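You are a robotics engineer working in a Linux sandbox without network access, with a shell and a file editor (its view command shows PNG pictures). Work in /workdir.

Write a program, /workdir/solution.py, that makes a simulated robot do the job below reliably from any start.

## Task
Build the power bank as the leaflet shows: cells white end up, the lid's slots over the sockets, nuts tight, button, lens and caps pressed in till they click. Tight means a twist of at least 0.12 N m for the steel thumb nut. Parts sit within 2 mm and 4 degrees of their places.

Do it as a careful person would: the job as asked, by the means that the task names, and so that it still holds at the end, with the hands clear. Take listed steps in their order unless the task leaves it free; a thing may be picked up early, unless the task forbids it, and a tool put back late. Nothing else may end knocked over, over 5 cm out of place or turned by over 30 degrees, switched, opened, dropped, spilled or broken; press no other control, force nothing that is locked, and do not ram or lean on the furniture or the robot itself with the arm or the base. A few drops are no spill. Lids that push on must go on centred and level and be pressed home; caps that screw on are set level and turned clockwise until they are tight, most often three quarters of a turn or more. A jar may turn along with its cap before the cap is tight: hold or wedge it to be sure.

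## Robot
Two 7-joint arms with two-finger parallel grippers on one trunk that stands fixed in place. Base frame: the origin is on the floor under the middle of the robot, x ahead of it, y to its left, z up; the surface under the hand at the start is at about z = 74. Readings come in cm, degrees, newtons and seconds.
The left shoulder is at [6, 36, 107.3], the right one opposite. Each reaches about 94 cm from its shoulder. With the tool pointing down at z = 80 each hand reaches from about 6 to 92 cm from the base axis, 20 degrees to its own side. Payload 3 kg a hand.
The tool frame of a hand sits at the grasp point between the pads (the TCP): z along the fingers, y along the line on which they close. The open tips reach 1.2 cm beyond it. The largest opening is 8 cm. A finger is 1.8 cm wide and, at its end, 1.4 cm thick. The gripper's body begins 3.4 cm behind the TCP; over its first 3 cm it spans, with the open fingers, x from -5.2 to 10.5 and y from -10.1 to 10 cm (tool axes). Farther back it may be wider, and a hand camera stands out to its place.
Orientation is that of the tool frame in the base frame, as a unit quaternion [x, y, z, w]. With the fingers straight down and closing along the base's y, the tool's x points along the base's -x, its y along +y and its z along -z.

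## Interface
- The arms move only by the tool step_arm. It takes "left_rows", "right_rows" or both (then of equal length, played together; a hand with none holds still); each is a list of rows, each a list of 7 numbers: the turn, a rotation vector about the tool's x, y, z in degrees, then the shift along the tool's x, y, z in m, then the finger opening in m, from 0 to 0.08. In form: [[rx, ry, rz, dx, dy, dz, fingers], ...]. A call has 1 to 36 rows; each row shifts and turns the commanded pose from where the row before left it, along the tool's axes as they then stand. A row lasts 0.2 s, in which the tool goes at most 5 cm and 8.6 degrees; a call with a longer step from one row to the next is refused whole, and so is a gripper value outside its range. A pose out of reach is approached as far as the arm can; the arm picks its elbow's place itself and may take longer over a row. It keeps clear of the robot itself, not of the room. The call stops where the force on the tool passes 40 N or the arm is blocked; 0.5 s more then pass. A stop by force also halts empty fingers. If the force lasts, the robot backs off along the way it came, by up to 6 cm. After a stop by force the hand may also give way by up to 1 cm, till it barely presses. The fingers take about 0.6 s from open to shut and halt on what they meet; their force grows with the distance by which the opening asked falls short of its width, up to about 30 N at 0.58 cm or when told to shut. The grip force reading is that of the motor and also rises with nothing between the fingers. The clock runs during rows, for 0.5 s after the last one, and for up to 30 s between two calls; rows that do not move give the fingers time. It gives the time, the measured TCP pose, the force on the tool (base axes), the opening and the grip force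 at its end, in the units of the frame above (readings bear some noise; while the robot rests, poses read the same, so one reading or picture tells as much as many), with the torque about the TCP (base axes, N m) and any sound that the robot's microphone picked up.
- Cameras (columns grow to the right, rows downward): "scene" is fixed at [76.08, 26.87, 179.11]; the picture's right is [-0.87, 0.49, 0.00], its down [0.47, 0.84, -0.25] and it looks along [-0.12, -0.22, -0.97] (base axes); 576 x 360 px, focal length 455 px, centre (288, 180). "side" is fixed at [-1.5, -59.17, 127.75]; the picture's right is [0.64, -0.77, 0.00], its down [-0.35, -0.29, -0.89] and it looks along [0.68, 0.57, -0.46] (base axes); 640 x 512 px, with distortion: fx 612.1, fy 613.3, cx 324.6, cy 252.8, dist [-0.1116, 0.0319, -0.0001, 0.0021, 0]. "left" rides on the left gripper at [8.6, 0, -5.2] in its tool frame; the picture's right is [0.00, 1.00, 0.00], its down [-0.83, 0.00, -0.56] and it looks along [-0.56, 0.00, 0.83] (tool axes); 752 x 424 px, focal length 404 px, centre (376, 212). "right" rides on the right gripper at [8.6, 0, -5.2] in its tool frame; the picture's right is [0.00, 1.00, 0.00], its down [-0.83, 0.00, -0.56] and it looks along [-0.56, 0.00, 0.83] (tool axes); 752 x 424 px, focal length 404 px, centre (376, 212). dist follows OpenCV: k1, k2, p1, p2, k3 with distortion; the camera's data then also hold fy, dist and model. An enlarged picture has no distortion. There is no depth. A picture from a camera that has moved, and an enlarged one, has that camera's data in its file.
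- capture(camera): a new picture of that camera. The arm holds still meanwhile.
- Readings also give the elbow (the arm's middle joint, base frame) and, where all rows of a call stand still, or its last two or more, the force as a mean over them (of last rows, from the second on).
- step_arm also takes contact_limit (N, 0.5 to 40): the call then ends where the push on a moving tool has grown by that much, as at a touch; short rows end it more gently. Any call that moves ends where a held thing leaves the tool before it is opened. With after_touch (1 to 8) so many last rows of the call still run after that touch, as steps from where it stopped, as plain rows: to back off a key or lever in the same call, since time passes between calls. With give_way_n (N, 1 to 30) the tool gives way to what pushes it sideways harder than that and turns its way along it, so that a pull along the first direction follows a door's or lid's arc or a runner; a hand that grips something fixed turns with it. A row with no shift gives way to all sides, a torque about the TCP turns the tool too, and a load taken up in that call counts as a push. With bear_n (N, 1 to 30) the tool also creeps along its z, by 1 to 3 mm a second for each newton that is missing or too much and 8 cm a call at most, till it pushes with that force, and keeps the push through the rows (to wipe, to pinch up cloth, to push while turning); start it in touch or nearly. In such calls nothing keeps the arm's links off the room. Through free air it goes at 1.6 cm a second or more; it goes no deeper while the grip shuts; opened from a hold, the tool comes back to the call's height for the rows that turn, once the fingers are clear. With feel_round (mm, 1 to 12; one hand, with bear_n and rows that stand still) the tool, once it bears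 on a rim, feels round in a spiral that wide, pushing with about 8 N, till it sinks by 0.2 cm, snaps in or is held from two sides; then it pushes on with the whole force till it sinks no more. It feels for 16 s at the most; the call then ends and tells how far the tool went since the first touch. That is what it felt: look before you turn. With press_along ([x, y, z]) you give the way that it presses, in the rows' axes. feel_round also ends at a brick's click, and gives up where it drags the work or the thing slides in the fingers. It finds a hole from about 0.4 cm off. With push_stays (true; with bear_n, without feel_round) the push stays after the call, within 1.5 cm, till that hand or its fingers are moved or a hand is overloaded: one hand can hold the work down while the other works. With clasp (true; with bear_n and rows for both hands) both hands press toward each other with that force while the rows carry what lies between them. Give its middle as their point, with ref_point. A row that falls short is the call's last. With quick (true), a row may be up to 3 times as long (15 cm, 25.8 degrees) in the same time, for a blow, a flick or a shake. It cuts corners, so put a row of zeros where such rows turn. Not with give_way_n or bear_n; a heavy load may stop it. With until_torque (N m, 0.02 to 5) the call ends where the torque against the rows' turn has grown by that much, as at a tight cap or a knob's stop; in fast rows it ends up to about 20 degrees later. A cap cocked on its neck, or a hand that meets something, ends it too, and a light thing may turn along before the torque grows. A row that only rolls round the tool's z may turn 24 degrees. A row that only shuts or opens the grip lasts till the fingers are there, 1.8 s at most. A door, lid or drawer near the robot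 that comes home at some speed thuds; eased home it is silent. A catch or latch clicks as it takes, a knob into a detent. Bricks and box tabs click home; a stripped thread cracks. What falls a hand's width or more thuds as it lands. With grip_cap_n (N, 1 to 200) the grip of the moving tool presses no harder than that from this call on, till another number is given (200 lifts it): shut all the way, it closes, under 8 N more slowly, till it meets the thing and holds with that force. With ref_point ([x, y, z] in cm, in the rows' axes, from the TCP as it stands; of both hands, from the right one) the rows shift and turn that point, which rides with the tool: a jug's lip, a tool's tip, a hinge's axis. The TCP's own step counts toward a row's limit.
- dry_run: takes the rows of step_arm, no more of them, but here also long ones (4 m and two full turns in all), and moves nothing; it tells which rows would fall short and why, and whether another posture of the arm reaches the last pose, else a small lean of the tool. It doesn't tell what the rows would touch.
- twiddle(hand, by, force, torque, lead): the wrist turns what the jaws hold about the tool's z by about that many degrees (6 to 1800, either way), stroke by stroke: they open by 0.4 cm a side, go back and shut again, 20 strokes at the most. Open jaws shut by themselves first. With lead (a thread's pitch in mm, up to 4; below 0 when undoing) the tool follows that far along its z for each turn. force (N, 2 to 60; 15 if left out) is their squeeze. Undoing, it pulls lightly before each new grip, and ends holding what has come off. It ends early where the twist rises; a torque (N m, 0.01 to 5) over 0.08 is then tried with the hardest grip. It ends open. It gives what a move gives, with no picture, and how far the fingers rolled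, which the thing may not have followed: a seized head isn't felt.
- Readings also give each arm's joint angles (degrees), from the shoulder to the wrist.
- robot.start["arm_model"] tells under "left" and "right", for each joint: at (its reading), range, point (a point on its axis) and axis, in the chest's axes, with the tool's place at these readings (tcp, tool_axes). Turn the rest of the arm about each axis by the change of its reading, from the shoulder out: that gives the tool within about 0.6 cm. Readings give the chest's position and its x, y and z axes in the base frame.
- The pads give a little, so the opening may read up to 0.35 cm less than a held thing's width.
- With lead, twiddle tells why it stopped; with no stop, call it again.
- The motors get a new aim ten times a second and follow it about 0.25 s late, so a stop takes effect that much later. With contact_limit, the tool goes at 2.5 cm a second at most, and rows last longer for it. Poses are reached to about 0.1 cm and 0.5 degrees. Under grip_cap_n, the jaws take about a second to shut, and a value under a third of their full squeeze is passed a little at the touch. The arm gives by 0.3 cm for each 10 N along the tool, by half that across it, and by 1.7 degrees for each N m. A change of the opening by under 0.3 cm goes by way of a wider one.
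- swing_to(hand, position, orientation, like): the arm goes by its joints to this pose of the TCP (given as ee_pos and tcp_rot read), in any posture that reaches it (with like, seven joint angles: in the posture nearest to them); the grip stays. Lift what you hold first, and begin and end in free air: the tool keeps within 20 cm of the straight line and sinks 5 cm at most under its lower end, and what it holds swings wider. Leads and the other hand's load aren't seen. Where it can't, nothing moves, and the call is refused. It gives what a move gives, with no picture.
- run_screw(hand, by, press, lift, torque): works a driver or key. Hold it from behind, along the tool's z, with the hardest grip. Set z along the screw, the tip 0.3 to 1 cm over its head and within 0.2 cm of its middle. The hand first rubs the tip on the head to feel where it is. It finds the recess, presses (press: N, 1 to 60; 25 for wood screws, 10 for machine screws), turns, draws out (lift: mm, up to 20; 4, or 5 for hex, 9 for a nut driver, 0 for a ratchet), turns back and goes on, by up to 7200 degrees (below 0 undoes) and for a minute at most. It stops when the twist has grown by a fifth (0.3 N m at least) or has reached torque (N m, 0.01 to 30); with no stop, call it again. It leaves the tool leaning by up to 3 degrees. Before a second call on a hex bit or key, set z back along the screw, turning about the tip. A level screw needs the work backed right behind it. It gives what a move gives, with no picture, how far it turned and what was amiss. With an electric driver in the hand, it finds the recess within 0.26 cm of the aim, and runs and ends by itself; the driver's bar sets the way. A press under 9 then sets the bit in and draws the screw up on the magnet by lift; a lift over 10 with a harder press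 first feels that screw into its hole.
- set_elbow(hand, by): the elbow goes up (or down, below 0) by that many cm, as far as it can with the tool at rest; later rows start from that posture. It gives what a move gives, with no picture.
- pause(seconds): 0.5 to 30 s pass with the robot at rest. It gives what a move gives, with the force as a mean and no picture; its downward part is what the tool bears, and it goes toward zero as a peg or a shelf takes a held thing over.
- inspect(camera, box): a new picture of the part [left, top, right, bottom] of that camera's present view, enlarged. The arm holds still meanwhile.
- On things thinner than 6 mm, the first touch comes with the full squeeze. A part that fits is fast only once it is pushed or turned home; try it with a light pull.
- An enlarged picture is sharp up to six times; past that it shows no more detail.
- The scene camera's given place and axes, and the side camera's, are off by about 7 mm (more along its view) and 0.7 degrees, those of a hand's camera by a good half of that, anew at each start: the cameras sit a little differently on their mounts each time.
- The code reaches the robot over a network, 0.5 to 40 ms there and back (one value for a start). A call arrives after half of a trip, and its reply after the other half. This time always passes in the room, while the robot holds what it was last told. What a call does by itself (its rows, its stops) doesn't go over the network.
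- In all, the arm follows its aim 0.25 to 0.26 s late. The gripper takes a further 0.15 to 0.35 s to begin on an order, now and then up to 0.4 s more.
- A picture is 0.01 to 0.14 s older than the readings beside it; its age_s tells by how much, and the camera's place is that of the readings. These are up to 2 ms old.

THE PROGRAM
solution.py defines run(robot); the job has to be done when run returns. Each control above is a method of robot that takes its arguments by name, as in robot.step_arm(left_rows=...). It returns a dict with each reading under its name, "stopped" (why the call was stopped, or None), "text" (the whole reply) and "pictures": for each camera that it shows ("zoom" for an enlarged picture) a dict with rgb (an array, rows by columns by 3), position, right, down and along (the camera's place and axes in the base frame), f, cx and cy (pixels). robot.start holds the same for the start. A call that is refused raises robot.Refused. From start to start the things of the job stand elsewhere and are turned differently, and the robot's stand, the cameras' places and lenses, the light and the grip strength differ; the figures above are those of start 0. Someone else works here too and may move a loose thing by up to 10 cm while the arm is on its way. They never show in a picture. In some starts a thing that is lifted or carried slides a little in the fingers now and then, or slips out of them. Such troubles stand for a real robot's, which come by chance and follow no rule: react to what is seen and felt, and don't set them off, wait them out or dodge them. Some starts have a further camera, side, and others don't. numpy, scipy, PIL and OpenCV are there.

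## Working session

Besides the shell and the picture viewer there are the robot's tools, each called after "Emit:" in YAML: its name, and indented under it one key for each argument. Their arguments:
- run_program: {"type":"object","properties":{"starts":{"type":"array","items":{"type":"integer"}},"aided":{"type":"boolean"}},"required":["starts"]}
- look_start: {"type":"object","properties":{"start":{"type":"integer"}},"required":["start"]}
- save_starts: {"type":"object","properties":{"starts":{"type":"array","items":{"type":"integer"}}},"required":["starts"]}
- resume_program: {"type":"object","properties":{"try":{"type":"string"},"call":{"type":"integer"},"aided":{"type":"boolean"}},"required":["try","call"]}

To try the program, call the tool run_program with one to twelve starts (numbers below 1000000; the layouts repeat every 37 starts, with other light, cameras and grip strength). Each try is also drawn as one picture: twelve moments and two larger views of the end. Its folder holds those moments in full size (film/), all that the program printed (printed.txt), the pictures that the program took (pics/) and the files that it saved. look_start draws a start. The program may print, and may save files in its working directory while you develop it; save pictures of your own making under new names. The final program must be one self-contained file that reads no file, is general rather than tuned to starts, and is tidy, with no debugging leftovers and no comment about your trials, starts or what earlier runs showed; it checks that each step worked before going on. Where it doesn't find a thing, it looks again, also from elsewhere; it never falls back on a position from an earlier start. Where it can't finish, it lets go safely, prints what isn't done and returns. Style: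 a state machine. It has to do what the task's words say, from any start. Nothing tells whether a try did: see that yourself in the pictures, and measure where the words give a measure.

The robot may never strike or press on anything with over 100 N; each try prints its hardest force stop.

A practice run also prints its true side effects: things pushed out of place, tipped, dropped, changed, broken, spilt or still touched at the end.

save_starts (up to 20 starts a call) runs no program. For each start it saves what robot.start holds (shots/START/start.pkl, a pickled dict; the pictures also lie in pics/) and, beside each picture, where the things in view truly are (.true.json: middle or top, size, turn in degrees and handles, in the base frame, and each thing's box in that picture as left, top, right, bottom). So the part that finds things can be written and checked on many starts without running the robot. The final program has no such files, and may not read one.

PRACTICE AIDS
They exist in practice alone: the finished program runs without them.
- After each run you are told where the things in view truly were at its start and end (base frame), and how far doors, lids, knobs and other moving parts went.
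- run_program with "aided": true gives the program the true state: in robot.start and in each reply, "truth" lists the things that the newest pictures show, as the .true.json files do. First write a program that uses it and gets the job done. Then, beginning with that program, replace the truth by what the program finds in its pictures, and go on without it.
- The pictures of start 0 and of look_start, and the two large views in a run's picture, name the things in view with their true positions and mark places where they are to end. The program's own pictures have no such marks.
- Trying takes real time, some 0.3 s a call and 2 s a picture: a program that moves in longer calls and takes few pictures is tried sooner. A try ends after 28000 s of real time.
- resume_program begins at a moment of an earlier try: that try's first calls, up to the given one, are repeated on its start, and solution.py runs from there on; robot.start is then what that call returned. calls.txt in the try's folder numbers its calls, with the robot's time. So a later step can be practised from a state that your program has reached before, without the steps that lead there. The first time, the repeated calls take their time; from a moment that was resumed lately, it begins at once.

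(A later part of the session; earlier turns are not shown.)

```bash
cd /workdir; ls; wc -l src/*.py dev/*.py; cat src/a_geometry.py src/b_shapes.py
```

```text
__pycache__
backup
data
dev
pics
runs
shots
solution.py
src
start0
v
    88 src/a_geometry.py
   129 src/b_shapes.py
   127 src/c_models.py
   288 src/d_vision.py
   156 src/e_robot.py
   148 src/f_kinds.py
   187 src/g_finding.py
    68 src/h_room.py
    87 src/k_job.py
   103 dev/dv.py
    18 dev/e1.py
     8 dev/e10.py
    19 dev/e11.py
    12 dev/e12.py
    18 dev/e13.py
    12 dev/e14.py
    17 dev/e15.py
     8 dev/e16.py
    11 dev/e17.py
    44 dev/e18.py
     9 dev/e19.py
    25 dev/e2.py
    41 dev/e20.py
    27 dev/e21.py
    15 dev/e22.py
    23 dev/e3.py
    17 dev/e4.py
    22 dev/e5.py
    46 dev/e6.py
    16 dev/e7.py
    32 dev/e8.py
    23 dev/e9.py
    12 dev/grid.py
    42 dev/lib0.py
    14 dev/mont.py
    15 dev/old.py
    14 dev/t1.py
     9 dev/t10.py
     3 dev/t11.py
    17 dev/t12.py
     8 dev/t13.py
    36 dev/t2.py
    19 dev/t3.py
    51 dev/t4.py
    15 dev/t5.py
    35 dev/t6.py
    12 dev/t7.py
     6 dev/t8.py
    39 dev/t9.py
    11 dev/tclose.py
    14 dev/tfind.py
    77 dev/xl.py
  2293 total
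import itertools
import math
from dataclasses import dataclass, field
from functools import cached_property

import cv2
import numpy as np
from scipy.optimize import least_squares
from scipy.spatial.transform import Rotation

# ----------------------------------------------------------------------------------------------
# Geometry. Lengths are in cm, angles in degrees, poses are 4 x 4 matrices.
# ----------------------------------------------------------------------------------------------

EX, EY, EZ = np.eye(3)


def unit(v):
    return np.asarray(v, float) / max(np.linalg.norm(v), 1e-12)


def shift(x=0.0, y=0.0, z=0.0):
    pose = np.eye(4)
    pose[:3, 3] = x, y, z
    return pose


def turn(axis, degrees):
    pose = np.eye(4)
    pose[:3, :3] = cv2.Rodrigues(unit(axis) * math.radians(degrees))[0]
    return pose


def twist(six):
    """The pose made of a shift (three numbers) and a rotation vector (three more)."""
    pose = shift(*six[:3])
    pose[:3, :3] = cv2.Rodrigues(np.radians(np.asarray(six[3:], float)))[0]
    return pose


def untwist(pose):
    return np.r_[pose[:3, 3], Rotation.from_matrix(pose[:3, :3]).as_rotvec(degrees=True)]


def inverse(pose):
    out = np.eye(4)
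    out[:3, :3] = pose[:3, :3].T
    out[:3, 3] = -pose[:3, :3].T @ pose[:3, 3]
    return out


def apply(pose, points):
    return np.asarray(points, float) @ pose[:3, :3].T + pose[:3, 3]


def frame(origin, z, x):
    """The pose at origin whose z axis is z and whose x axis is as near to x as can be."""
    z = unit(z)
    x = unit(np.asarray(x, float) - z * np.dot(x, z))
    pose = shift(*origin)
    pose[:3, :3] = np.array([x, np.cross(z, x), z]).T
    return pose


def placed(pose, origin):
    out = pose.copy()
    out[:3, 3] = origin
    return out


def flat(x, y, z, yaw):
    return shift(x, y, z) @ turn(EZ, yaw)


def yaw_of(pose):
    return math.degrees(math.atan2(pose[1, 0], pose[0, 0]))


def angle_between(a, b):
    return math.degrees(math.acos(np.clip(unit(a) @ unit(b), -1, 1)))


def wrap(degrees, period=360.0):
    return (degrees + period / 2) % period - period / 2


def distance(a, b):
    return float(np.linalg.norm(np.asarray(a, float) - np.asarray(b, float)))


# ----------------------------------------------------------------------------------------------
# Shapes: the edges that show in a picture, and convex solids that hide what lies behind them
# ----------------------------------------------------------------------------------------------

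class Shape:
    def __init__(self, spacing=0.25, outline_only=False):
        self.spacing = spacing
        self.outline_only = outline_only    # for a dark thing with soft edges
        self.points = np.zeros((0, 3))
        self.tangents = np.zeros((0, 3))
        self.solids = []        # (normals, offsets): inside is normals @ p <= offsets
        self.barrels = []       # (x, y, z0, z1, r0, r1): their outline depends on the view
        self.corners = []       # the corner points of each solid
        self.skin = np.zeros((0, 3))

    def line(self, a, b):
        a, b = np.array(a, float), np.array(b, float)
        n = max(2, round(distance(a, b) / self.spacing))
        self.points = np.vstack([self.points, a + np.outer((np.arange(n) + 0.5) / n, b - a)])
        self.tangents = np.vstack([self.tangents, np.tile(unit(b - a), (n, 1))])
        return self

    def circle(self, x, y, z, r):
        n = max(14, round(2 * math.pi * r / self.spacing))
        a = 2 * math.pi * (np.arange(n) + 0.5) / n
        self.points = np.vstack([self.points, np.c_[x + r * np.cos(a), y + r * np.sin(a), np.full(n, z)]])
        self.tangents = np.vstack([self.tangents, np.c_[-np.sin(a), np.cos(a), np.zeros(n)]])
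        return self

    def rectangle(self, x, y, z, length, width, corner=0.0):
        a, b = length / 2, width / 2
        for s in (-1, 1):
            self.line((x - a + corner, y + s * b, z), (x + a - corner, y + s * b, z))
            self.line((x + s * a, y - b + corner, z), (x + s * a, y + b - corner, z))
        return self

    def block(self, x, y, z0, z1, length, width):
        """A box that hides things but has no edges to look for."""
        low, high = np.array([x - length / 2, y - width / 2, z0]), np.array([x + length / 2, y + width / 2, z1])
        self.solids.append((np.vstack([np.eye(3), -np.eye(3)]), np.r_[high, -low]))
        self.corners.append(np.array(list(itertools.product(*zip(low, high)))))
        axes = [np.linspace(a, b, 2 + int((b - a) / 0.5)) for a, b in zip(low, high)]
        grid = np.stack(np.meshgrid(*axes), -1).reshape(-1, 3)
        self.skin = np.vstack([self.skin, grid[((grid == low) | (grid == high)).any(1)]])
        return self

    def box(self, x, y, z0, z1, length, width, corner=0.0, foot=True):
        self.rectangle(x, y, z1, length, width, corner)
        if foot:
            self.rectangle(x, y, z0, length, width, corner)
        if not corner and z1 - z0 > 0.25:
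            for a in (-length / 2, length / 2):
                for b in (-width / 2, width / 2):
                    self.line((x + a, y + b, z0), (x + a, y + b, z1))
        return self.block(x, y, z0, z1, length, width)

    def barrel(self, x, y, z0, z1, r0, r1=None, rims=(True, True)):
        r1 = r0 if r1 is None else r1
        for z, r, shows in zip((z0, z1), (r0, r1), rims):
            if shows:
                self.circle(x, y, z, r)
        self.barrels.append((x, y, z0, z1, r0, r1))
        a = np.arange(20) * math.pi / 10
        slope = (r0 - r1) / (z1 - z0)
        sides = np.c_[np.cos(a), np.sin(a), np.full(20, slope)] / math.hypot(1, slope)
        offsets = sides @ [x, y, z0] + 0.987 * r0 / math.hypot(1, slope)
        self.solids.append((np.vstack([sides, EZ, -EZ]), np.r_[offsets, z1, -z0]))
        self.corners.append(np.vstack([np.c_[x + r * np.cos(a), y + r * np.sin(a), np.full(20, z)]
                                       for z, r in ((z0, r0), (z1, r1))]))
        for t in np.linspace(0, 1, 2 + int((z1 - z0) / 0.5)):
            r = r0 + t * (r1 - r0)
            ring = np.c_[x + r * np.cos(a[::2]), y + r * np.sin(a[::2]), np.full(10, z0 + t * (z1 - z0))]
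            self.skin = np.vstack([self.skin, ring])
        return self

    def moved(self, pose):
        """The same shape, which must have no barrels, in another frame."""
        self.points, self.skin = apply(pose, self.points), apply(pose, self.skin)
        self.tangents = self.tangents @ pose[:3, :3].T
        self.corners = [apply(pose, corners) for corners in self.corners]
        self.solids = [(normals @ pose[:3, :3].T, offsets + normals @ pose[:3, :3].T @ pose[:3, 3])
                       for normals, offsets in self.solids]
        return self

    @cached_property
    def ball(self):
        """The centre and the radius of a ball round the finished shape."""
        centre = (self.skin.min(0) + self.skin.max(0)) / 2
        return centre, float(np.linalg.norm(self.skin - centre, axis=1).max()) + 0.1

    def edges(self, eye):
        """Points and tangents of all edges and outlines, for an eye at this place in the shape's frame."""
        points, tangents = [self.points], [self.tangents]
        for x, y, z0, z1, r0, r1 in self.barrels:
            away = math.hypot(eye[0] - x, eye[1] - y)
            reach = r0 + (r1 - r0) * (eye[2] - z0) / (z1 - z0)
            if away <= abs(reach) * 1.05:
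                continue
            n = max(2, round((z1 - z0) / self.spacing))
            for s in (-1, 1):
                a = math.atan2(eye[1] - y, eye[0] - x) + s * math.acos(reach / away)
                low = np.array([x + r0 * math.cos(a), y + r0 * math.sin(a), z0])
                high = np.array([x + r1 * math.cos(a), y + r1 * math.sin(a), z1])
                points.append(low + np.outer((np.arange(n) + 0.5) / n, high - low))
                tangents.append(np.tile(unit(high - low), (n, 1)))
        return np.vstack(points), np.vstack(tangents)

    def visible(self, points, tangents, eye):
        """Which of these edge points the eye can make out."""
        seen = ~self.hides(points, eye)
        if self.outline_only:
            aside = np.cross(tangents, points - eye)
            aside *= 0.03 / np.maximum(np.linalg.norm(aside, axis=1, keepdims=True), 1e-9)
            seen &= ~(self.hides(2 * (points + aside) - eye, eye) & self.hides(2 * (points - aside) - eye, eye))
        return seen

    def hides(self, points, eye, grow=-0.012):
        """Which of the points lie behind or inside this shape, seen from the eye."""
        hidden = np.zeros(len(points), bool)
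        for normals, offsets in self.solids:
            room = offsets + grow - points @ normals.T
            rate = (eye - points) @ normals.T
            at = room / np.where(np.abs(rate) < 1e-9, 1e-9, rate)
            enter = np.where(rate <= -1e-9, at, 0.0).max(1)
            leave = np.where(rate > -1e-9, at, 1.0).min(1)
            hidden |= np.maximum(enter, 0.0) < np.minimum(leave, 1.0)
        return hidden
```

```bash
cd /workdir; cat src/c_models.py
```

```text
# ----------------------------------------------------------------------------------------------
# The kit's dimensions. A part's frame has x along its length and z up, as it sits in the power bank.
# The base's frame stands on the table, with x to the robot's right and y away from it.
# ----------------------------------------------------------------------------------------------

TABLE = 74.0
STUD_X, STUD_TOP = 3.8, 10.27
ROW_Y, CELL_PITCH, POCKET_TOP = 1.65, 2.1, 2.6
RACK_HOLES = [(x, y) for x in (-6.6, -2.2, 2.2, 6.6) for y in (-2.4, 2.4)]
FINGER_HALF_WIDTH, FINGER_THICKNESS, FINGER_TIP = 0.87, 1.43, 1.2


def base_shape():
    shape = Shape(0.27).box(0, 0, 0, 0.51, 12.38, 8.78, foot=False).block(0, 0, 0.5, 0.9, 9.6, 6.0)
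    for s in (-1, 1):
        shape.box(s * 7.28, 0, 0, 0.23, 2.18, 2.355, foot=False).barrel(s * 7.405, 0, 0.23, 0.52, 0.458, rims=(0, 1))
        shape.box(s * 5.324, 0, 0.51, 0.985, 0.922, 3.965, foot=False)
        shape.box(0, s * 3.53, 0.51, 0.985, 5.97, 0.922, foot=False)
        shape.barrel(s * STUD_X, 0, 1.0, 10.04, 0.248, rims=(0, 0))
        shape.barrel(s * STUD_X, 0, 10.04, STUD_TOP, 0.248, 0.103, rims=(0, 1))
        shape.rectangle(0, s * 1.646, 2.592, 8.452, 2.177).rectangle(0, s * 1.646, 1.076, 8.197, 0.716)
        for k in (-1, 1):
            shape.block(0, s * 1.646 + k * 1.04, 0.9, 2.592, 8.452, 0.1)
        for k in range(-2, 3):
            shape.block(k * 2.088, s * 1.646, 0.9, 2.592, 0.1, 2.177)
    return shape


def tray_shape():
    shape = Shape(0.6).box(0, 0, 0, 1.38, 27, 23, foot=False)
    shape.circle(-1.5, -8.5, 1.38, 0.39).circle(3, -8.5, 1.38, 0.55)
    return shape.rectangle(7.2, -8.5, 1.38, 1.33, 0.58).rectangle(11.2, -8.5, 1.38, 1.33, 0.58)


def rack_shape():
    shape = Shape(0.45).box(0, 0, 0, 2.0, 18, 9.6, foot=False)
    for x, y in RACK_HOLES:
        shape.circle(x, y, 2.0, 0.95)
    return shape


def leaflet_shape():
    """The leaflet's leaning board with its printed frames; the origin is the middle of its foot."""
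    shape = Shape(0.8).box(0, 14.85, -0.3, 0, 42, 29.7, foot=False)
    for y in (0.85, 9.6, 18.25):
        shape.line((-20.15, y, 0), (20.15, y, 0))
    for k in range(6):
        shape.line(((k - 2.5) * 8.07, 9.6 if k in (2, 4) else 0.85, 0), ((k - 2.5) * 8.07, 26.8, 0))
    return shape.moved(shift(0, 0, 0.25) @ turn(EX, 60)).block(0, 9.7, 0, 0.2, 42, 19.4)


def finger_edges(opening):
    """The edges of a hand's own fingers that face its camera, in the tool's frame."""
    shape = Shape(0.08)
    for s in (-1, 1):
        pad = opening / 2
        for y in (pad + 0.948, pad + FINGER_THICKNESS):
            shape.line((FINGER_HALF_WIDTH, s * y, -0.4), (FINGER_HALF_WIDTH, s * y, 0.8))
        shape.line((FINGER_HALF_WIDTH, s * (pad + 0.1), -0.51), (FINGER_HALF_WIDTH, s * (pad + 0.9), -0.51))
        shape.line((0.7, s * (pad + 0.1), 1.146), (0.7, s * (pad + 1.25), 1.146))
    return shape


def finger_solids(opening):
    shape = Shape()
    for s in (-1, 1):
        shape.block(0, s * (opening / 2 + 0.68), -0.6, 1.1, 1.76, 1.54)
        shape.block(0, s * (opening / 2 + 1.2), -3.4, -0.5, 2.1, 2.6)
    return shape


def cell_shape():
    return Shape(0.12).barrel(0, 0, 0.11, 6.4, 0.908, rims=(1, 0)).circle(0, 0, 6.5, 0.758).circle(0, 0, 6.5, 0.397)


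def charger_shape():
    shape = Shape(0.15).box(0, 0, 0, 6.0, 5.78, 0.15)
    return shape.box(-1.3, -0.23, 2.6, 3.8, 1.2, 0.3).box(0.9, -0.14, 2.72, 3.72, 1.0, 0.12)


def bar_shape():
    shape = Shape(0.15).box(0, 0, 0, 0.86, 8.49, 2.2).rectangle(0, 0, 0.86, 7.6, 0.715).rectangle(0, 0, 0, 8.2, 1.9)
    for k in range(4):
        shape.circle((k - 1.5) * CELL_PITCH, 0, 0.86, 0.213)
    return shape


def socket_board_shape():
    shape = Shape(0.15).box(0, 0, 0, 0.15, 8.8, 5.0, corner=0.35)
    shape.box(0, 0, 0.15, 0.917, 3.0, 1.39).box(-1.3, 1.7, 0.15, 0.69, 0.8, 0.8)
    for s in (-1, 1):
        shape.circle(s * STUD_X, 0, 0.15, 0.287).box(s * 1.3, -1.7, 0.15, 0.907, 1.36, 0.596)
    return shape


def sleeve_shape():
    shape = Shape(0.25)
    for z in (0, 7.73):
        shape.rectangle(0, 0, z, 9.57, 5.97, corner=0.55).rectangle(0, 0, z, 9.2, 5.6, corner=0.4)
    for s in (-1, 1):
        shape.block(0, s * 2.892, 0, 7.73, 9.1, 0.185).block(s * 4.692, 0, 0, 7.73, 0.185, 5.5)
        for t in (-1, 1):
            shape.barrel(s * 4.435, t * 2.635, 0, 7.73, 0.35, rims=(0, 0))
    return shape


def lid_shape():
    shape = Shape(0.15).box(0, 0, 0, 0.7, 9.6, 6.0, corner=0.5).rectangle(0, 0, 0.7, 2.99, 1.19)
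    for s in (-1, 1):
        shape.circle(s * STUD_X, 0, 0.7, 0.277).rectangle(s * 1.3, -1.7, 0.7, 1.246, 0.506)
    return shape.circle(-1.3, 1.7, 0.7, 0.366).circle(1.3, 1.7, 0.7, 0.518)


def nut_shape():
    shape = Shape(0.07).barrel(0, 0, 0, 0.416, 0.6, rims=(1, 0)).barrel(0, 0, 0.416, 1.173, 0.913, rims=(1, 0))
    return shape.barrel(0, 0, 1.173, 1.3, 0.913, 0.82, rims=(0, 1)).circle(0, 0, 1.3, 0.286).circle(0, 0, 0, 0.286)


def plug_shape(stem, head, top, crown):
    shape = Shape(0.07).barrel(0, 0, 0, 0.16, stem - 0.1, stem, rims=(1, 0)).barrel(0, 0, 0.16, 0.59, stem, rims=(0, 1))
    return shape.barrel(0, 0, 0.59, 1.275, head, rims=(1, top > 1.4)).barrel(0, 0, 1.275, top, head, crown, rims=(0, 1))


def cap_shape():
    return Shape(0.07, outline_only=True).box(0, 0, 0.65, 1.385, 1.56, 0.95).box(0, 0, 0.15, 0.65, 1.2, 0.42)
```

```bash
cd /workdir; cat src/d_vision.py src/e_robot.py
```

```text
# ----------------------------------------------------------------------------------------------
# Pictures, and the fitting of shapes to their edges
# ----------------------------------------------------------------------------------------------

FAINT_EDGE = 1.5                                    # a change of colour (Lab) below this is grain
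TABLE_COLOUR, TABLE_LAB = np.array([178, 173, 158]), np.array([71, -1, 8.5])
READING_SPREAD = np.array([0.008] * 3 + [0.035] * 3)    # how far a reading of the tool's pose may be off


class View:
    """A picture of a hand's camera. `mount` is the camera's pose in the tool's frame."""

    def __init__(self, picture, tool, mount, screens=()):
        self.rgb = np.ascontiguousarray(picture["rgb"])
        self.f = float(picture["f"])
        self.centre = np.array([picture["cx"], picture["cy"]], float) - 0.5
        self.size = np.array(self.rgb.shape[1::-1])
        self.tool = tool
        self.screens = list(screens)    # (shape, pose) of what stands in the way, such as the fingers
        self.fields = {}
        self.gain = np.ones(3, np.float32)
        self.set_mount(mount)

    def set_mount(self, mount):
        self.pose = self.tool @ mount
        self.eye = self.pose[:3, 3]

    @cached_property
    def lab(self):
        return cv2.cvtColor(cv2.GaussianBlur(self.rgb.astype(np.float32) / 255, (0, 0), 0.7), cv2.COLOR_RGB2Lab)

    def balance(self, furniture):
        """Takes the colour cast out of `colours`, by the bare table."""
        bare = self.open & ~self.cover(furniture, 0.5)
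        if bare.mean() > 0.03:
            self.gain = np.float32(TABLE_COLOUR / np.maximum(np.median(self.rgb[bare], axis=0), 20))
        self.__dict__.pop("colours", None)

    @cached_property
    def colours(self):
        rgb = cv2.GaussianBlur(self.rgb.astype(np.float32), (0, 0), 0.7) * self.gain / 255
        return cv2.cvtColor(np.minimum(rgb, 1), cv2.COLOR_RGB2Lab)

    def project(self, points):
        local = (np.asarray(points, float) - self.eye) @ self.pose[:3, :3]
        return self.centre + self.f * local[..., :2] / np.maximum(local[..., 2:], 1e-3)

    def rays(self, pixels):
        xy = (np.asarray(pixels, float) - self.centre) / self.f
        return np.concatenate([xy, np.ones(xy.shape[:-1] + (1,))], -1) @ self.pose[:3, :3].T

    def on_level(self, pixels, z):
        rays = self.rays(pixels)
        return self.eye + rays * (z - self.eye[2]) / np.minimum(rays[..., 2:], -1e-3)

    def scale(self, point):
        """Pixels to the cm at that point."""
        return self.f / max((point - self.eye) @ self.pose[:3, 2], 1.0)

    def shows(self, points, margin=3, screens=()):
        points = np.atleast_2d(points)
        pixels = self.project(points)
        shown = ((pixels > margin) & (pixels < self.size - 1 - margin)).all(1)
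        if not shown.any():
            return shown
        middle = points.mean(0)
        sight, girth = middle - self.eye, np.linalg.norm(points - middle, axis=1).max()
        for shape, pose in [*self.screens, *screens]:
            centre = apply(pose, shape.ball[0]) - self.eye
            nearest = sight * np.clip(centre @ sight / (sight @ sight), 0, 1)
            if shown.any() and distance(centre, nearest) < shape.ball[1] + girth:
                back = inverse(pose)
                shown[shown] = ~shape.hides(apply(back, points[shown]), apply(back, self.eye), 0.04)
        return shown

    def cover(self, things, margin_cm=0.0):
        """The mask of the pixels that these (shape, pose) pairs take up."""
        mask = np.zeros(self.rgb.shape[:2], np.uint8)
        for shape, pose in things:
            width = 1 + 2 * round(margin_cm * self.scale(pose[:3, 3]))
            for corners in shape.corners:
                pixels = np.clip(self.project(apply(pose, corners)), -3e4, 3e4)
                hull = cv2.convexHull(np.round(pixels).astype(np.int32))
                cv2.polylines(cv2.fillConvexPoly(mask, hull, 1), [hull], True, 1, min(width, 200))
        return mask > 0

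    @cached_property
    def open(self):
        """Where the picture is not taken up by the hand's own fingers."""
        return ~self.cover(self.screens, 0.12)

    def edge_field(self, blur):
        """For each pixel: how clearly an edge runs there, as a vector at twice its normal's angle, and if it shows."""
        blur = max(1, round(blur))
        if blur not in self.fields:
            sharp = max(0.6, blur / 3)
            lab = cv2.GaussianBlur(self.lab * np.float32([1.0, 1.5, 1.5]), (0, 0), sharp)
            across, down = (cv2.Sobel(lab, -1, k, 1 - k) * (0.6 + sharp) / 4 for k in (1, 0))
            xx, yy, xy = (across * across).sum(2), (down * down).sum(2), (across * down).sum(2)
            weight = self.open / (xx + yy + (5 * FAINT_EDGE) ** 2)
            layers = np.dstack([(xx - yy) * weight, 2 * xy * weight, self.open]).astype(np.float32)
            self.fields[blur] = np.pad(cv2.GaussianBlur(layers, (0, 0), 0.7 * blur)[1:-1, 1:-1], ((1, 1), (1, 1), (0, 0)))
        return self.fields[blur]

    def visible_edges(self, shape, pose, screens=(), framed=True):
        """The shape's edge points that this view should show, and the edges' normals in the picture."""
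        eye = apply(inverse(pose), self.eye)
        points, tangents = shape.edges(eye)
        keep = shape.visible(points, tangents, eye)
        if framed:
            keep[keep] = self.shows(apply(pose, points[keep]), screens=screens)
        points, tangents = points[keep], tangents[keep]
        along = self.project(apply(pose, points + 0.01 * tangents)) - self.project(apply(pose, points))
        along /= np.maximum(np.linalg.norm(along, axis=1, keepdims=True), 1e-9)
        return points, np.c_[along[:, 1], -along[:, 0]]

    def sample(self, pixels, image=None):
        pixels = np.asarray(pixels, np.float32)
        return cv2.remap(self.lab if image is None else image, pixels[..., 0], pixels[..., 1],
                         cv2.INTER_LINEAR, borderMode=cv2.BORDER_REPLICATE)

    def edge_strength(self, pixels, normals, reach):
        """The change of colour across each edge point, at every whole offset up to reach."""
        offsets = np.arange(-reach - 1, reach + 2)
        grid = pixels[:, None] + offsets[None, :, None] * normals[:, None]
        along = np.c_[-normals[:, 1], normals[:, 0]][:, None]
        profile = sum(self.sample(grid + k * along) for k in (-1.5, 0, 1.5)) / 3
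        change = (profile[:, 2:] - profile[:, :-2]) * [1.0, 1.5, 1.5]
        return np.linalg.norm(change, axis=2)

    def find_edges(self, pixels, normals, reach):
        """For each edge point: the offset of the nearest good edge along its normal, and its strength."""
        strength = self.edge_strength(pixels, normals, reach + 1)
        middle = strength[:, 1:-1]
        peaks = (middle >= strength[:, :-2]) & (middle >= strength[:, 2:])
        offsets = np.arange(-reach, reach + 1)
        worth = np.sqrt(middle) * peaks * np.exp(-0.5 * (offsets / (0.8 * reach)) ** 2)
        best, rows = worth.argmax(1), np.arange(len(pixels))
        before, top, after = (strength[rows, best + k] for k in range(3))
        fraction = 0.5 * (before - after) / np.minimum(before - 2 * top + after, -1e-6)
        return offsets[best] + np.clip(fraction, -0.5, 0.5), top * peaks[rows, best]


@dataclass
class Matches:
    """Edge points of a shape paired with the edges of one picture, in linear form."""
    misses: np.ndarray          # pixels from each picture edge to the shape's edge
    weights: np.ndarray
    by_thing: np.ndarray        # how the misses change with a twist of the shape's pose
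    by_camera: np.ndarray       # and with a twist of the camera's
    scale: float


def match_edges(view, shape, pose, reach_cm, screens=()):
    points, normals = view.visible_edges(shape, pose, screens)
    scale = view.scale(pose[:3, 3])
    if not len(points):
        return Matches(np.zeros(0), np.zeros(0), np.zeros((0, 6)), np.zeros((0, 6)), scale)
    offsets, strength = view.find_edges(view.project(apply(pose, points)), normals,
                                        int(np.clip(reach_cm * scale, 2, 60)))
    to_camera = inverse(view.pose) @ pose
    seen = apply(to_camera, points)
    slope = view.f / seen[:, 2:] * np.c_[normals, -(normals * seen[:, :2]).sum(1) / seen[:, 2]]
    own = slope @ to_camera[:3, :3]
    return Matches(-offsets, np.clip((strength - FAINT_EDGE) / (2 * FAINT_EDGE), 0, 1),
                   np.c_[own, np.radians(np.cross(points, own))],
                   -np.c_[slope, np.radians(np.cross(seen, slope))], scale)


def robust_step(matches, columns, prior_offset, prior_spread, reach_cm):
    """The change of the unknowns that best removes the misses. Each view may also be off by a reading's error."""
    size, count = len(prior_spread), len(matches)
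    rows = []
    for k, (match, column) in enumerate(zip(matches, columns)):
        own = np.zeros((len(match.misses), 6 * count))
        own[:, 6 * k:6 * k + 6] = match.by_camera
        rows.append(np.c_[column, own])
    slopes = np.vstack(rows)
    misses = np.concatenate([m.misses for m in matches])
    sure = np.concatenate([m.weights for m in matches])
    width = np.concatenate([np.full(len(m.misses), max(0.8, 0.25 * reach_cm * m.scale)) for m in matches])
    stiffness = np.r_[prior_spread, np.tile(READING_SPREAD, count)] ** -2.0
    offset = np.r_[prior_offset, np.zeros(6 * count)]
    step = np.zeros(len(offset))
    for soften in (3, 2, 1.5, 1, 1, 1):
        weights = sure / (1 + ((misses + slopes @ step) / (soften * width)) ** 2) ** 2 / (1.5 * width) ** 2
        normal = slopes.T @ (slopes * weights[:, None]) + np.diag(stiffness)
        step = np.linalg.solve(normal, -slopes.T @ (weights * misses) - stiffness * offset)
    return step[:size]


def narrowing(reach_cm, finest=0.04):
    while reach_cm > finest:
        yield reach_cm
        reach_cm *= 0.7
    yield finest


def fit_pose(views, shape, pose, spread, reach_cm, screens=(), about=None):
    """Moves the pose till the shape's edges lie on the pictures'.

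    `spread` is how far it may be off at first, as shifts and turns of the frame `about` (its own if left out).
    """
    first = pivot = pose if about is None else about
    link = inverse(pose) @ pivot
    carry = np.kron(np.eye(2), link[:3, :3])
    carry[:3, 3:] = np.radians(np.cross(link[:3, 3], link[:3, :3].T).T)
    for reach in narrowing(reach_cm):
        matches = [match_edges(view, shape, pivot @ inverse(link), reach, screens) for view in views]
        pivot = pivot @ twist(robust_step(matches, [m.by_thing @ carry for m in matches],
                                          untwist(inverse(first) @ pivot), np.asarray(spread, float), reach))
    return pivot @ inverse(link)


def edge_hits(views, shape, pose, screens=(), within_cm=0.03):
    """For each visible edge point of the shape, how well a picture bears it out, from 0 to 1."""
    matches = [match_edges(view, shape, pose, 2 * within_cm, screens) for view in views]
    return np.concatenate([m.weights * (np.abs(m.misses) < max(1.2, within_cm * m.scale)) for m in matches])


def support(views, shape, pose, screens=(), within_cm=0.03):
    """The share of the shape's visible edges that the pictures bear out."""
    hits = edge_hits(views, shape, pose, screens, within_cm)
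    return float(hits.sum() / max(len(hits), 20))


def sweep(views, shape, poses, radius, step, count):
    """Slides the shape from each of the poses over the level, and returns the likeliest placings, best first."""
    xs, ys = (np.arange(-r, r + step / 2, step) for r in np.broadcast_to(radius, 2))
    offsets = np.stack(np.meshgrid(xs, ys), -1).reshape(-1, 2).astype(np.float32)
    found = []
    for pose in poses:
        hits, shown = np.zeros((2, len(offsets)), np.float32)
        for view in views:
            points, normals = view.visible_edges(shape, pose, framed=False)
            some = np.linspace(0, len(points) - 1, min(len(points), 90)).astype(int)
            points, (nx, ny) = apply(pose, points[some]), normals[some].T.astype(np.float32)
            middle = view.project(points)
            slopes = np.stack([view.project(points + e / 2) - view.project(points - e / 2) for e in (EX, EY)])
            pixels = (offsets @ slopes.reshape(2, -1).astype(np.float32)).reshape(len(offsets), -1, 2)
            seen = view.sample(pixels + middle.astype(np.float32), view.edge_field(step * view.scale(pose[:3, 3])))
            hits += (seen[..., 0] @ (nx * nx - ny * ny) + seen[..., 1] @ (2 * nx * ny)) / len(points)
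            shown += seen[..., 2].mean(1)
        score = (hits / np.maximum(shown + 0.2, 1.0)).reshape(len(ys), len(xs))
        peaks = np.flatnonzero(score == cv2.dilate(score, np.ones((5, 5))))
        found += [(score.flat[k], shift(*offsets[k]) @ pose) for k in peaks[np.argsort(-score.flat[peaks])[:2]]]
    return [pose for _, pose in sorted(found, key=lambda pair: -pair[0])[:count]]


def rough_mount(views, shape, pose, mount):
    """A first guess of a camera's mount and a standing shape's pose, from where each view alone shows the shape."""
    marks = np.vstack(shape.corners)[::7]
    seen = []
    for view in views:
        view.set_mount(mount)
        fits = [fit_pose([view], shape, guess, [0.3, 0.3, 0.3, 0.5, 0.5, 2], 0.2)
                for guess in sweep([view], shape, [pose], 1.8, 0.12, 2)]
        seen.append(view.project(apply(max(fits, key=lambda fit: support([view], shape, fit, within_cm=0.05)), marks)))

    def misses(x):
        moved = apply(pose @ flat(x[0], x[1], 0, x[2]), marks)
        for view in views:
            view.set_mount(mount @ twist(x[3:]))
        return np.concatenate([x[3:] / 0.4, *((view.project(moved) - pixels).ravel() / view.scale(pose[:3, 3]) / 0.2
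                                              for view, pixels in zip(views, seen))])

    x = least_squares(misses, np.zeros(9), loss="soft_l1", f_scale=0.5).x
    return pose @ flat(x[0], x[1], 0, x[2]), mount @ twist(x[3:])


def fit_mount(views, finger_views, shape, pose, spread, mount, reach_cm):
    """Fits a camera's mount and a shape's pose together. Finger views are (view, the fingers' shape)."""
    first_pose, first_mount = pose, mount
    for reach in narrowing(reach_cm):
        for view in [*views, *(view for view, _ in finger_views)]:
            view.set_mount(mount)
        of_shape = [match_edges(view, shape, pose, reach) for view in views]
        of_fingers = [match_edges(view, fingers, view.tool, reach / 2) for view, fingers in finger_views]
        columns = [np.c_[m.by_thing, m.by_camera] for m in of_shape]
        columns += [np.c_[0 * m.by_thing, m.by_camera] for m in of_fingers]
        offset = np.r_[untwist(inverse(first_pose) @ pose), untwist(inverse(first_mount) @ mount)]
        step = robust_step(of_shape + of_fingers, columns, offset, np.r_[spread, [0.5] * 6], reach)
        pose, mount = pose @ twist(step[:6]), mount @ twist(step[6:])
    for view in [*views, *(view for view, _ in finger_views)]:
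        view.set_mount(mount)
    return pose, mount


# ----------------------------------------------------------------------------------------------
# The robot's hands
# ----------------------------------------------------------------------------------------------

DOWN = frame((0, 0, 0), -EZ, -EX)
MAX_ROWS, MAX_OPENING = 36, 8.0
MIN_STRETCH, MAX_STRETCH, MAX_ROLL = 22.0, 71.0, 150.0
TRAVEL_HEIGHT = TABLE + 22


def leaning(direction):
    """The least turn that takes straight down to this direction."""
    return turn(np.cross(-EZ, direction), angle_between(-EZ, direction))


def pointing(origin, direction=-EZ, yaw=0.0):
    """The tool pose with the fingers along direction. At yaw 0 the camera is on the robot's side."""
    return placed(leaning(direction) @ turn(EZ, yaw) @ DOWN, origin)


def tipped(heading, degrees):
    """Straight down, tipped by so many degrees toward a heading."""
    return (turn(EZ, heading) @ turn(EY, -degrees))[:3, :3] @ -EZ


def tool_yaw(pose):
    return yaw_of(inverse(leaning(pose[:3, 2])) @ pose @ inverse(DOWN))


def row_between(a, b, opening):
    step = untwist(inverse(a) @ b)
    return [*map(float, step[3:]), *map(float, step[:3] / 100), float(np.clip(opening, 0, MAX_OPENING)) / 100]


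class Hand:
    def __init__(self, rig, name):
        self.rig, self.name = rig, name
        self.side = 1 if name == "left" else -1
        self.shoulder = np.array([6.0, 36.0 * self.side, 107.3])
        self.read(rig.robot.start)
        picture = rig.robot.start["pictures"][name]
        self.mount = twist([8.645, 0, -5.24, -26.82, -26.82, 87.1])     # the camera's design place, until calibrated
        self.lens = {key: picture[key] for key in ("f", "cx", "cy")}
        self.picture_size = np.array(picture["rgb"].shape[1::-1])
        self.aim, self.opening = self.pose, min(self.width, MAX_OPENING)

    def read(self, reply):
        self.pose = shift(*reply[f"{self.name}_ee_pos"])
        self.pose[:3, :3] = Rotation.from_quat(reply[f"{self.name}_tcp_rot"]).as_matrix()
        self.width = reply[f"{self.name}_width"]
        self.force = np.array(reply.get(f"{self.name}_mean force", reply[f"{self.name}_ft_force"]), float)

    def heading(self, point):
        return math.degrees(math.atan2(point[1] - self.shoulder[1], point[0] - self.shoulder[0]))

    def roll(self, pose):
        """How far the wrist is rolled from the middle of its range at this pose."""
        return wrap(tool_yaw(pose) - self.heading(pose[:3, 3]) + 45 * self.side)

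    def wrist(self, pose):
        """The middle of the wrist joint at this pose."""
        flange = pose[:3, 3] - 20.8 * pose[:3, 2]
        inward = self.shoulder - flange
        return flange + 8.8 * unit(inward - (inward @ pose[:3, 2]) * pose[:3, 2])

    def stretch(self, pose):
        return distance(self.wrist(pose), self.shoulder)

    def reaches(self, pose):
        return MIN_STRETCH < self.stretch(pose) < MAX_STRETCH and abs(self.roll(pose)) < MAX_ROLL

    def line(self, start, goal, pace=4.8, degrees=8.0):
        """Poses along a straight way, with the wrist rolling inside its range."""
        yaws = [self.roll(p) + self.heading(p[:3, 3]) - 45 * self.side for p in (start, goal)]
        if abs(wrap(yaws[1] - yaws[0])) < 15:
            yaws[1] = yaws[0] + wrap(yaws[1] - yaws[0])
        leans = [untwist(leaning(p[:3, 2]))[3:] for p in (start, goal)]
        swing = abs(yaws[1] - yaws[0]) + distance(*leans)
        count = max(1, math.ceil(distance(start[:3, 3], goal[:3, 3]) / pace - 1e-6), math.ceil(swing / degrees))
        return [placed(twist([0, 0, 0, *(leans[0] + t * (leans[1] - leans[0]))])
                       @ turn(EZ, yaws[0] + t * (yaws[1] - yaws[0])) @ DOWN,
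                       start[:3, 3] + t * (goal[:3, 3] - start[:3, 3])) for t in np.arange(1, count + 1) / count]

    def way(self, *goals, **pace):
        poses = [self.aim]
        for goal in goals:
            poses += self.line(poses[-1], goal, **pace)
        return poses[1:]

    def move(self, *goals, opening=None, rest=1, pace=4.8, **options):
        """Goes through the goals and rests some rows. Returns why it was stopped, or None."""
        if opening is not None:
            self.opening = opening
        poses = self.way(*goals, pace=pace)
        return self.rig.play({self: poses + [poses[-1] if poses else self.aim] * rest}, **options)

    def can_go(self, *goals):
        poses = [self.aim, *self.way(*goals, pace=40, degrees=45)]
        rows = [row_between(a, b, self.opening) for a, b in zip(poses, poses[1:])]
        return self.rig.robot.dry_run(**{f"{self.name}_rows": rows})

    def seeing(self, target, away, direction=-EZ, yaw=0.0):
        """The tool pose from which the camera looks at the target from so far away."""
        camera = pointing((0, 0, 0), direction, yaw) @ self.mount
        return pointing(np.asarray(target) - away * camera[:3, 2] - camera[:3, 3], direction, yaw)

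    def picture(self, box=None):
        if box is None:
            picture = self.rig.robot.capture(camera=self.name)["pictures"][self.name]
        else:
            picture = self.rig.robot.inspect(camera=self.name, box=[int(b) for b in box])["pictures"]["zoom"]
        return View(picture, self.pose, self.mount, [(finger_solids(self.width), self.pose)])

    def zoom(self, points, margin_cm=0.0):
        """A picture enlarged so that it just holds the points."""
        seen = apply(inverse(self.pose @ self.mount), np.atleast_2d(points))
        pixels = [self.lens["cx"], self.lens["cy"]] + self.lens["f"] * seen[:, :2] / np.maximum(seen[:, 2:], 1)
        half = np.ptp(pixels, axis=0) / 2 + margin_cm * self.lens["f"] / max(seen[:, 2].mean(), 1)
        half = np.clip((half / self.picture_size).max(), 1 / 12, 1 / 2) * self.picture_size
        middle = np.clip((pixels.min(0) + pixels.max(0)) / 2, half, self.picture_size - half)
        return self.picture(np.r_[middle - half, middle + half])


class Rig:
    def __init__(self, robot):
        self.robot = robot
        self.reply = robot.start
        self.left, self.right = self.hands = [Hand(self, "left"), Hand(self, "right")]

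    def other(self, hand):
        return self.right if hand is self.left else self.left

    def call(self, control, **arguments):
        self.reply = getattr(self.robot, control)(**arguments)
        for hand in self.hands:
            hand.read(self.reply)
        return self.reply

    def play(self, ways, **options):
        """Plays a list of poses for one hand or for both. Returns why it was stopped, or None."""
        count = max(map(len, ways.values()))
        for first in range(0, count, MAX_ROWS):
            rows = {}
            for hand, way in ways.items():
                poses = [hand.aim] + (way + way[-1:] * (count - len(way)))[first:first + MAX_ROWS]
                rows[f"{hand.name}_rows"] = [row_between(a, b, hand.opening) for a, b in zip(poses, poses[1:])]
                hand.aim = poses[-1]
            stopped = self.call("step_arm", **rows, **options)["stopped"]
            if stopped or "bear_n" in options or "give_way_n" in options:
                for hand in ways:
                    hand.aim = hand.pose
            if stopped:
                return stopped
        return None
```

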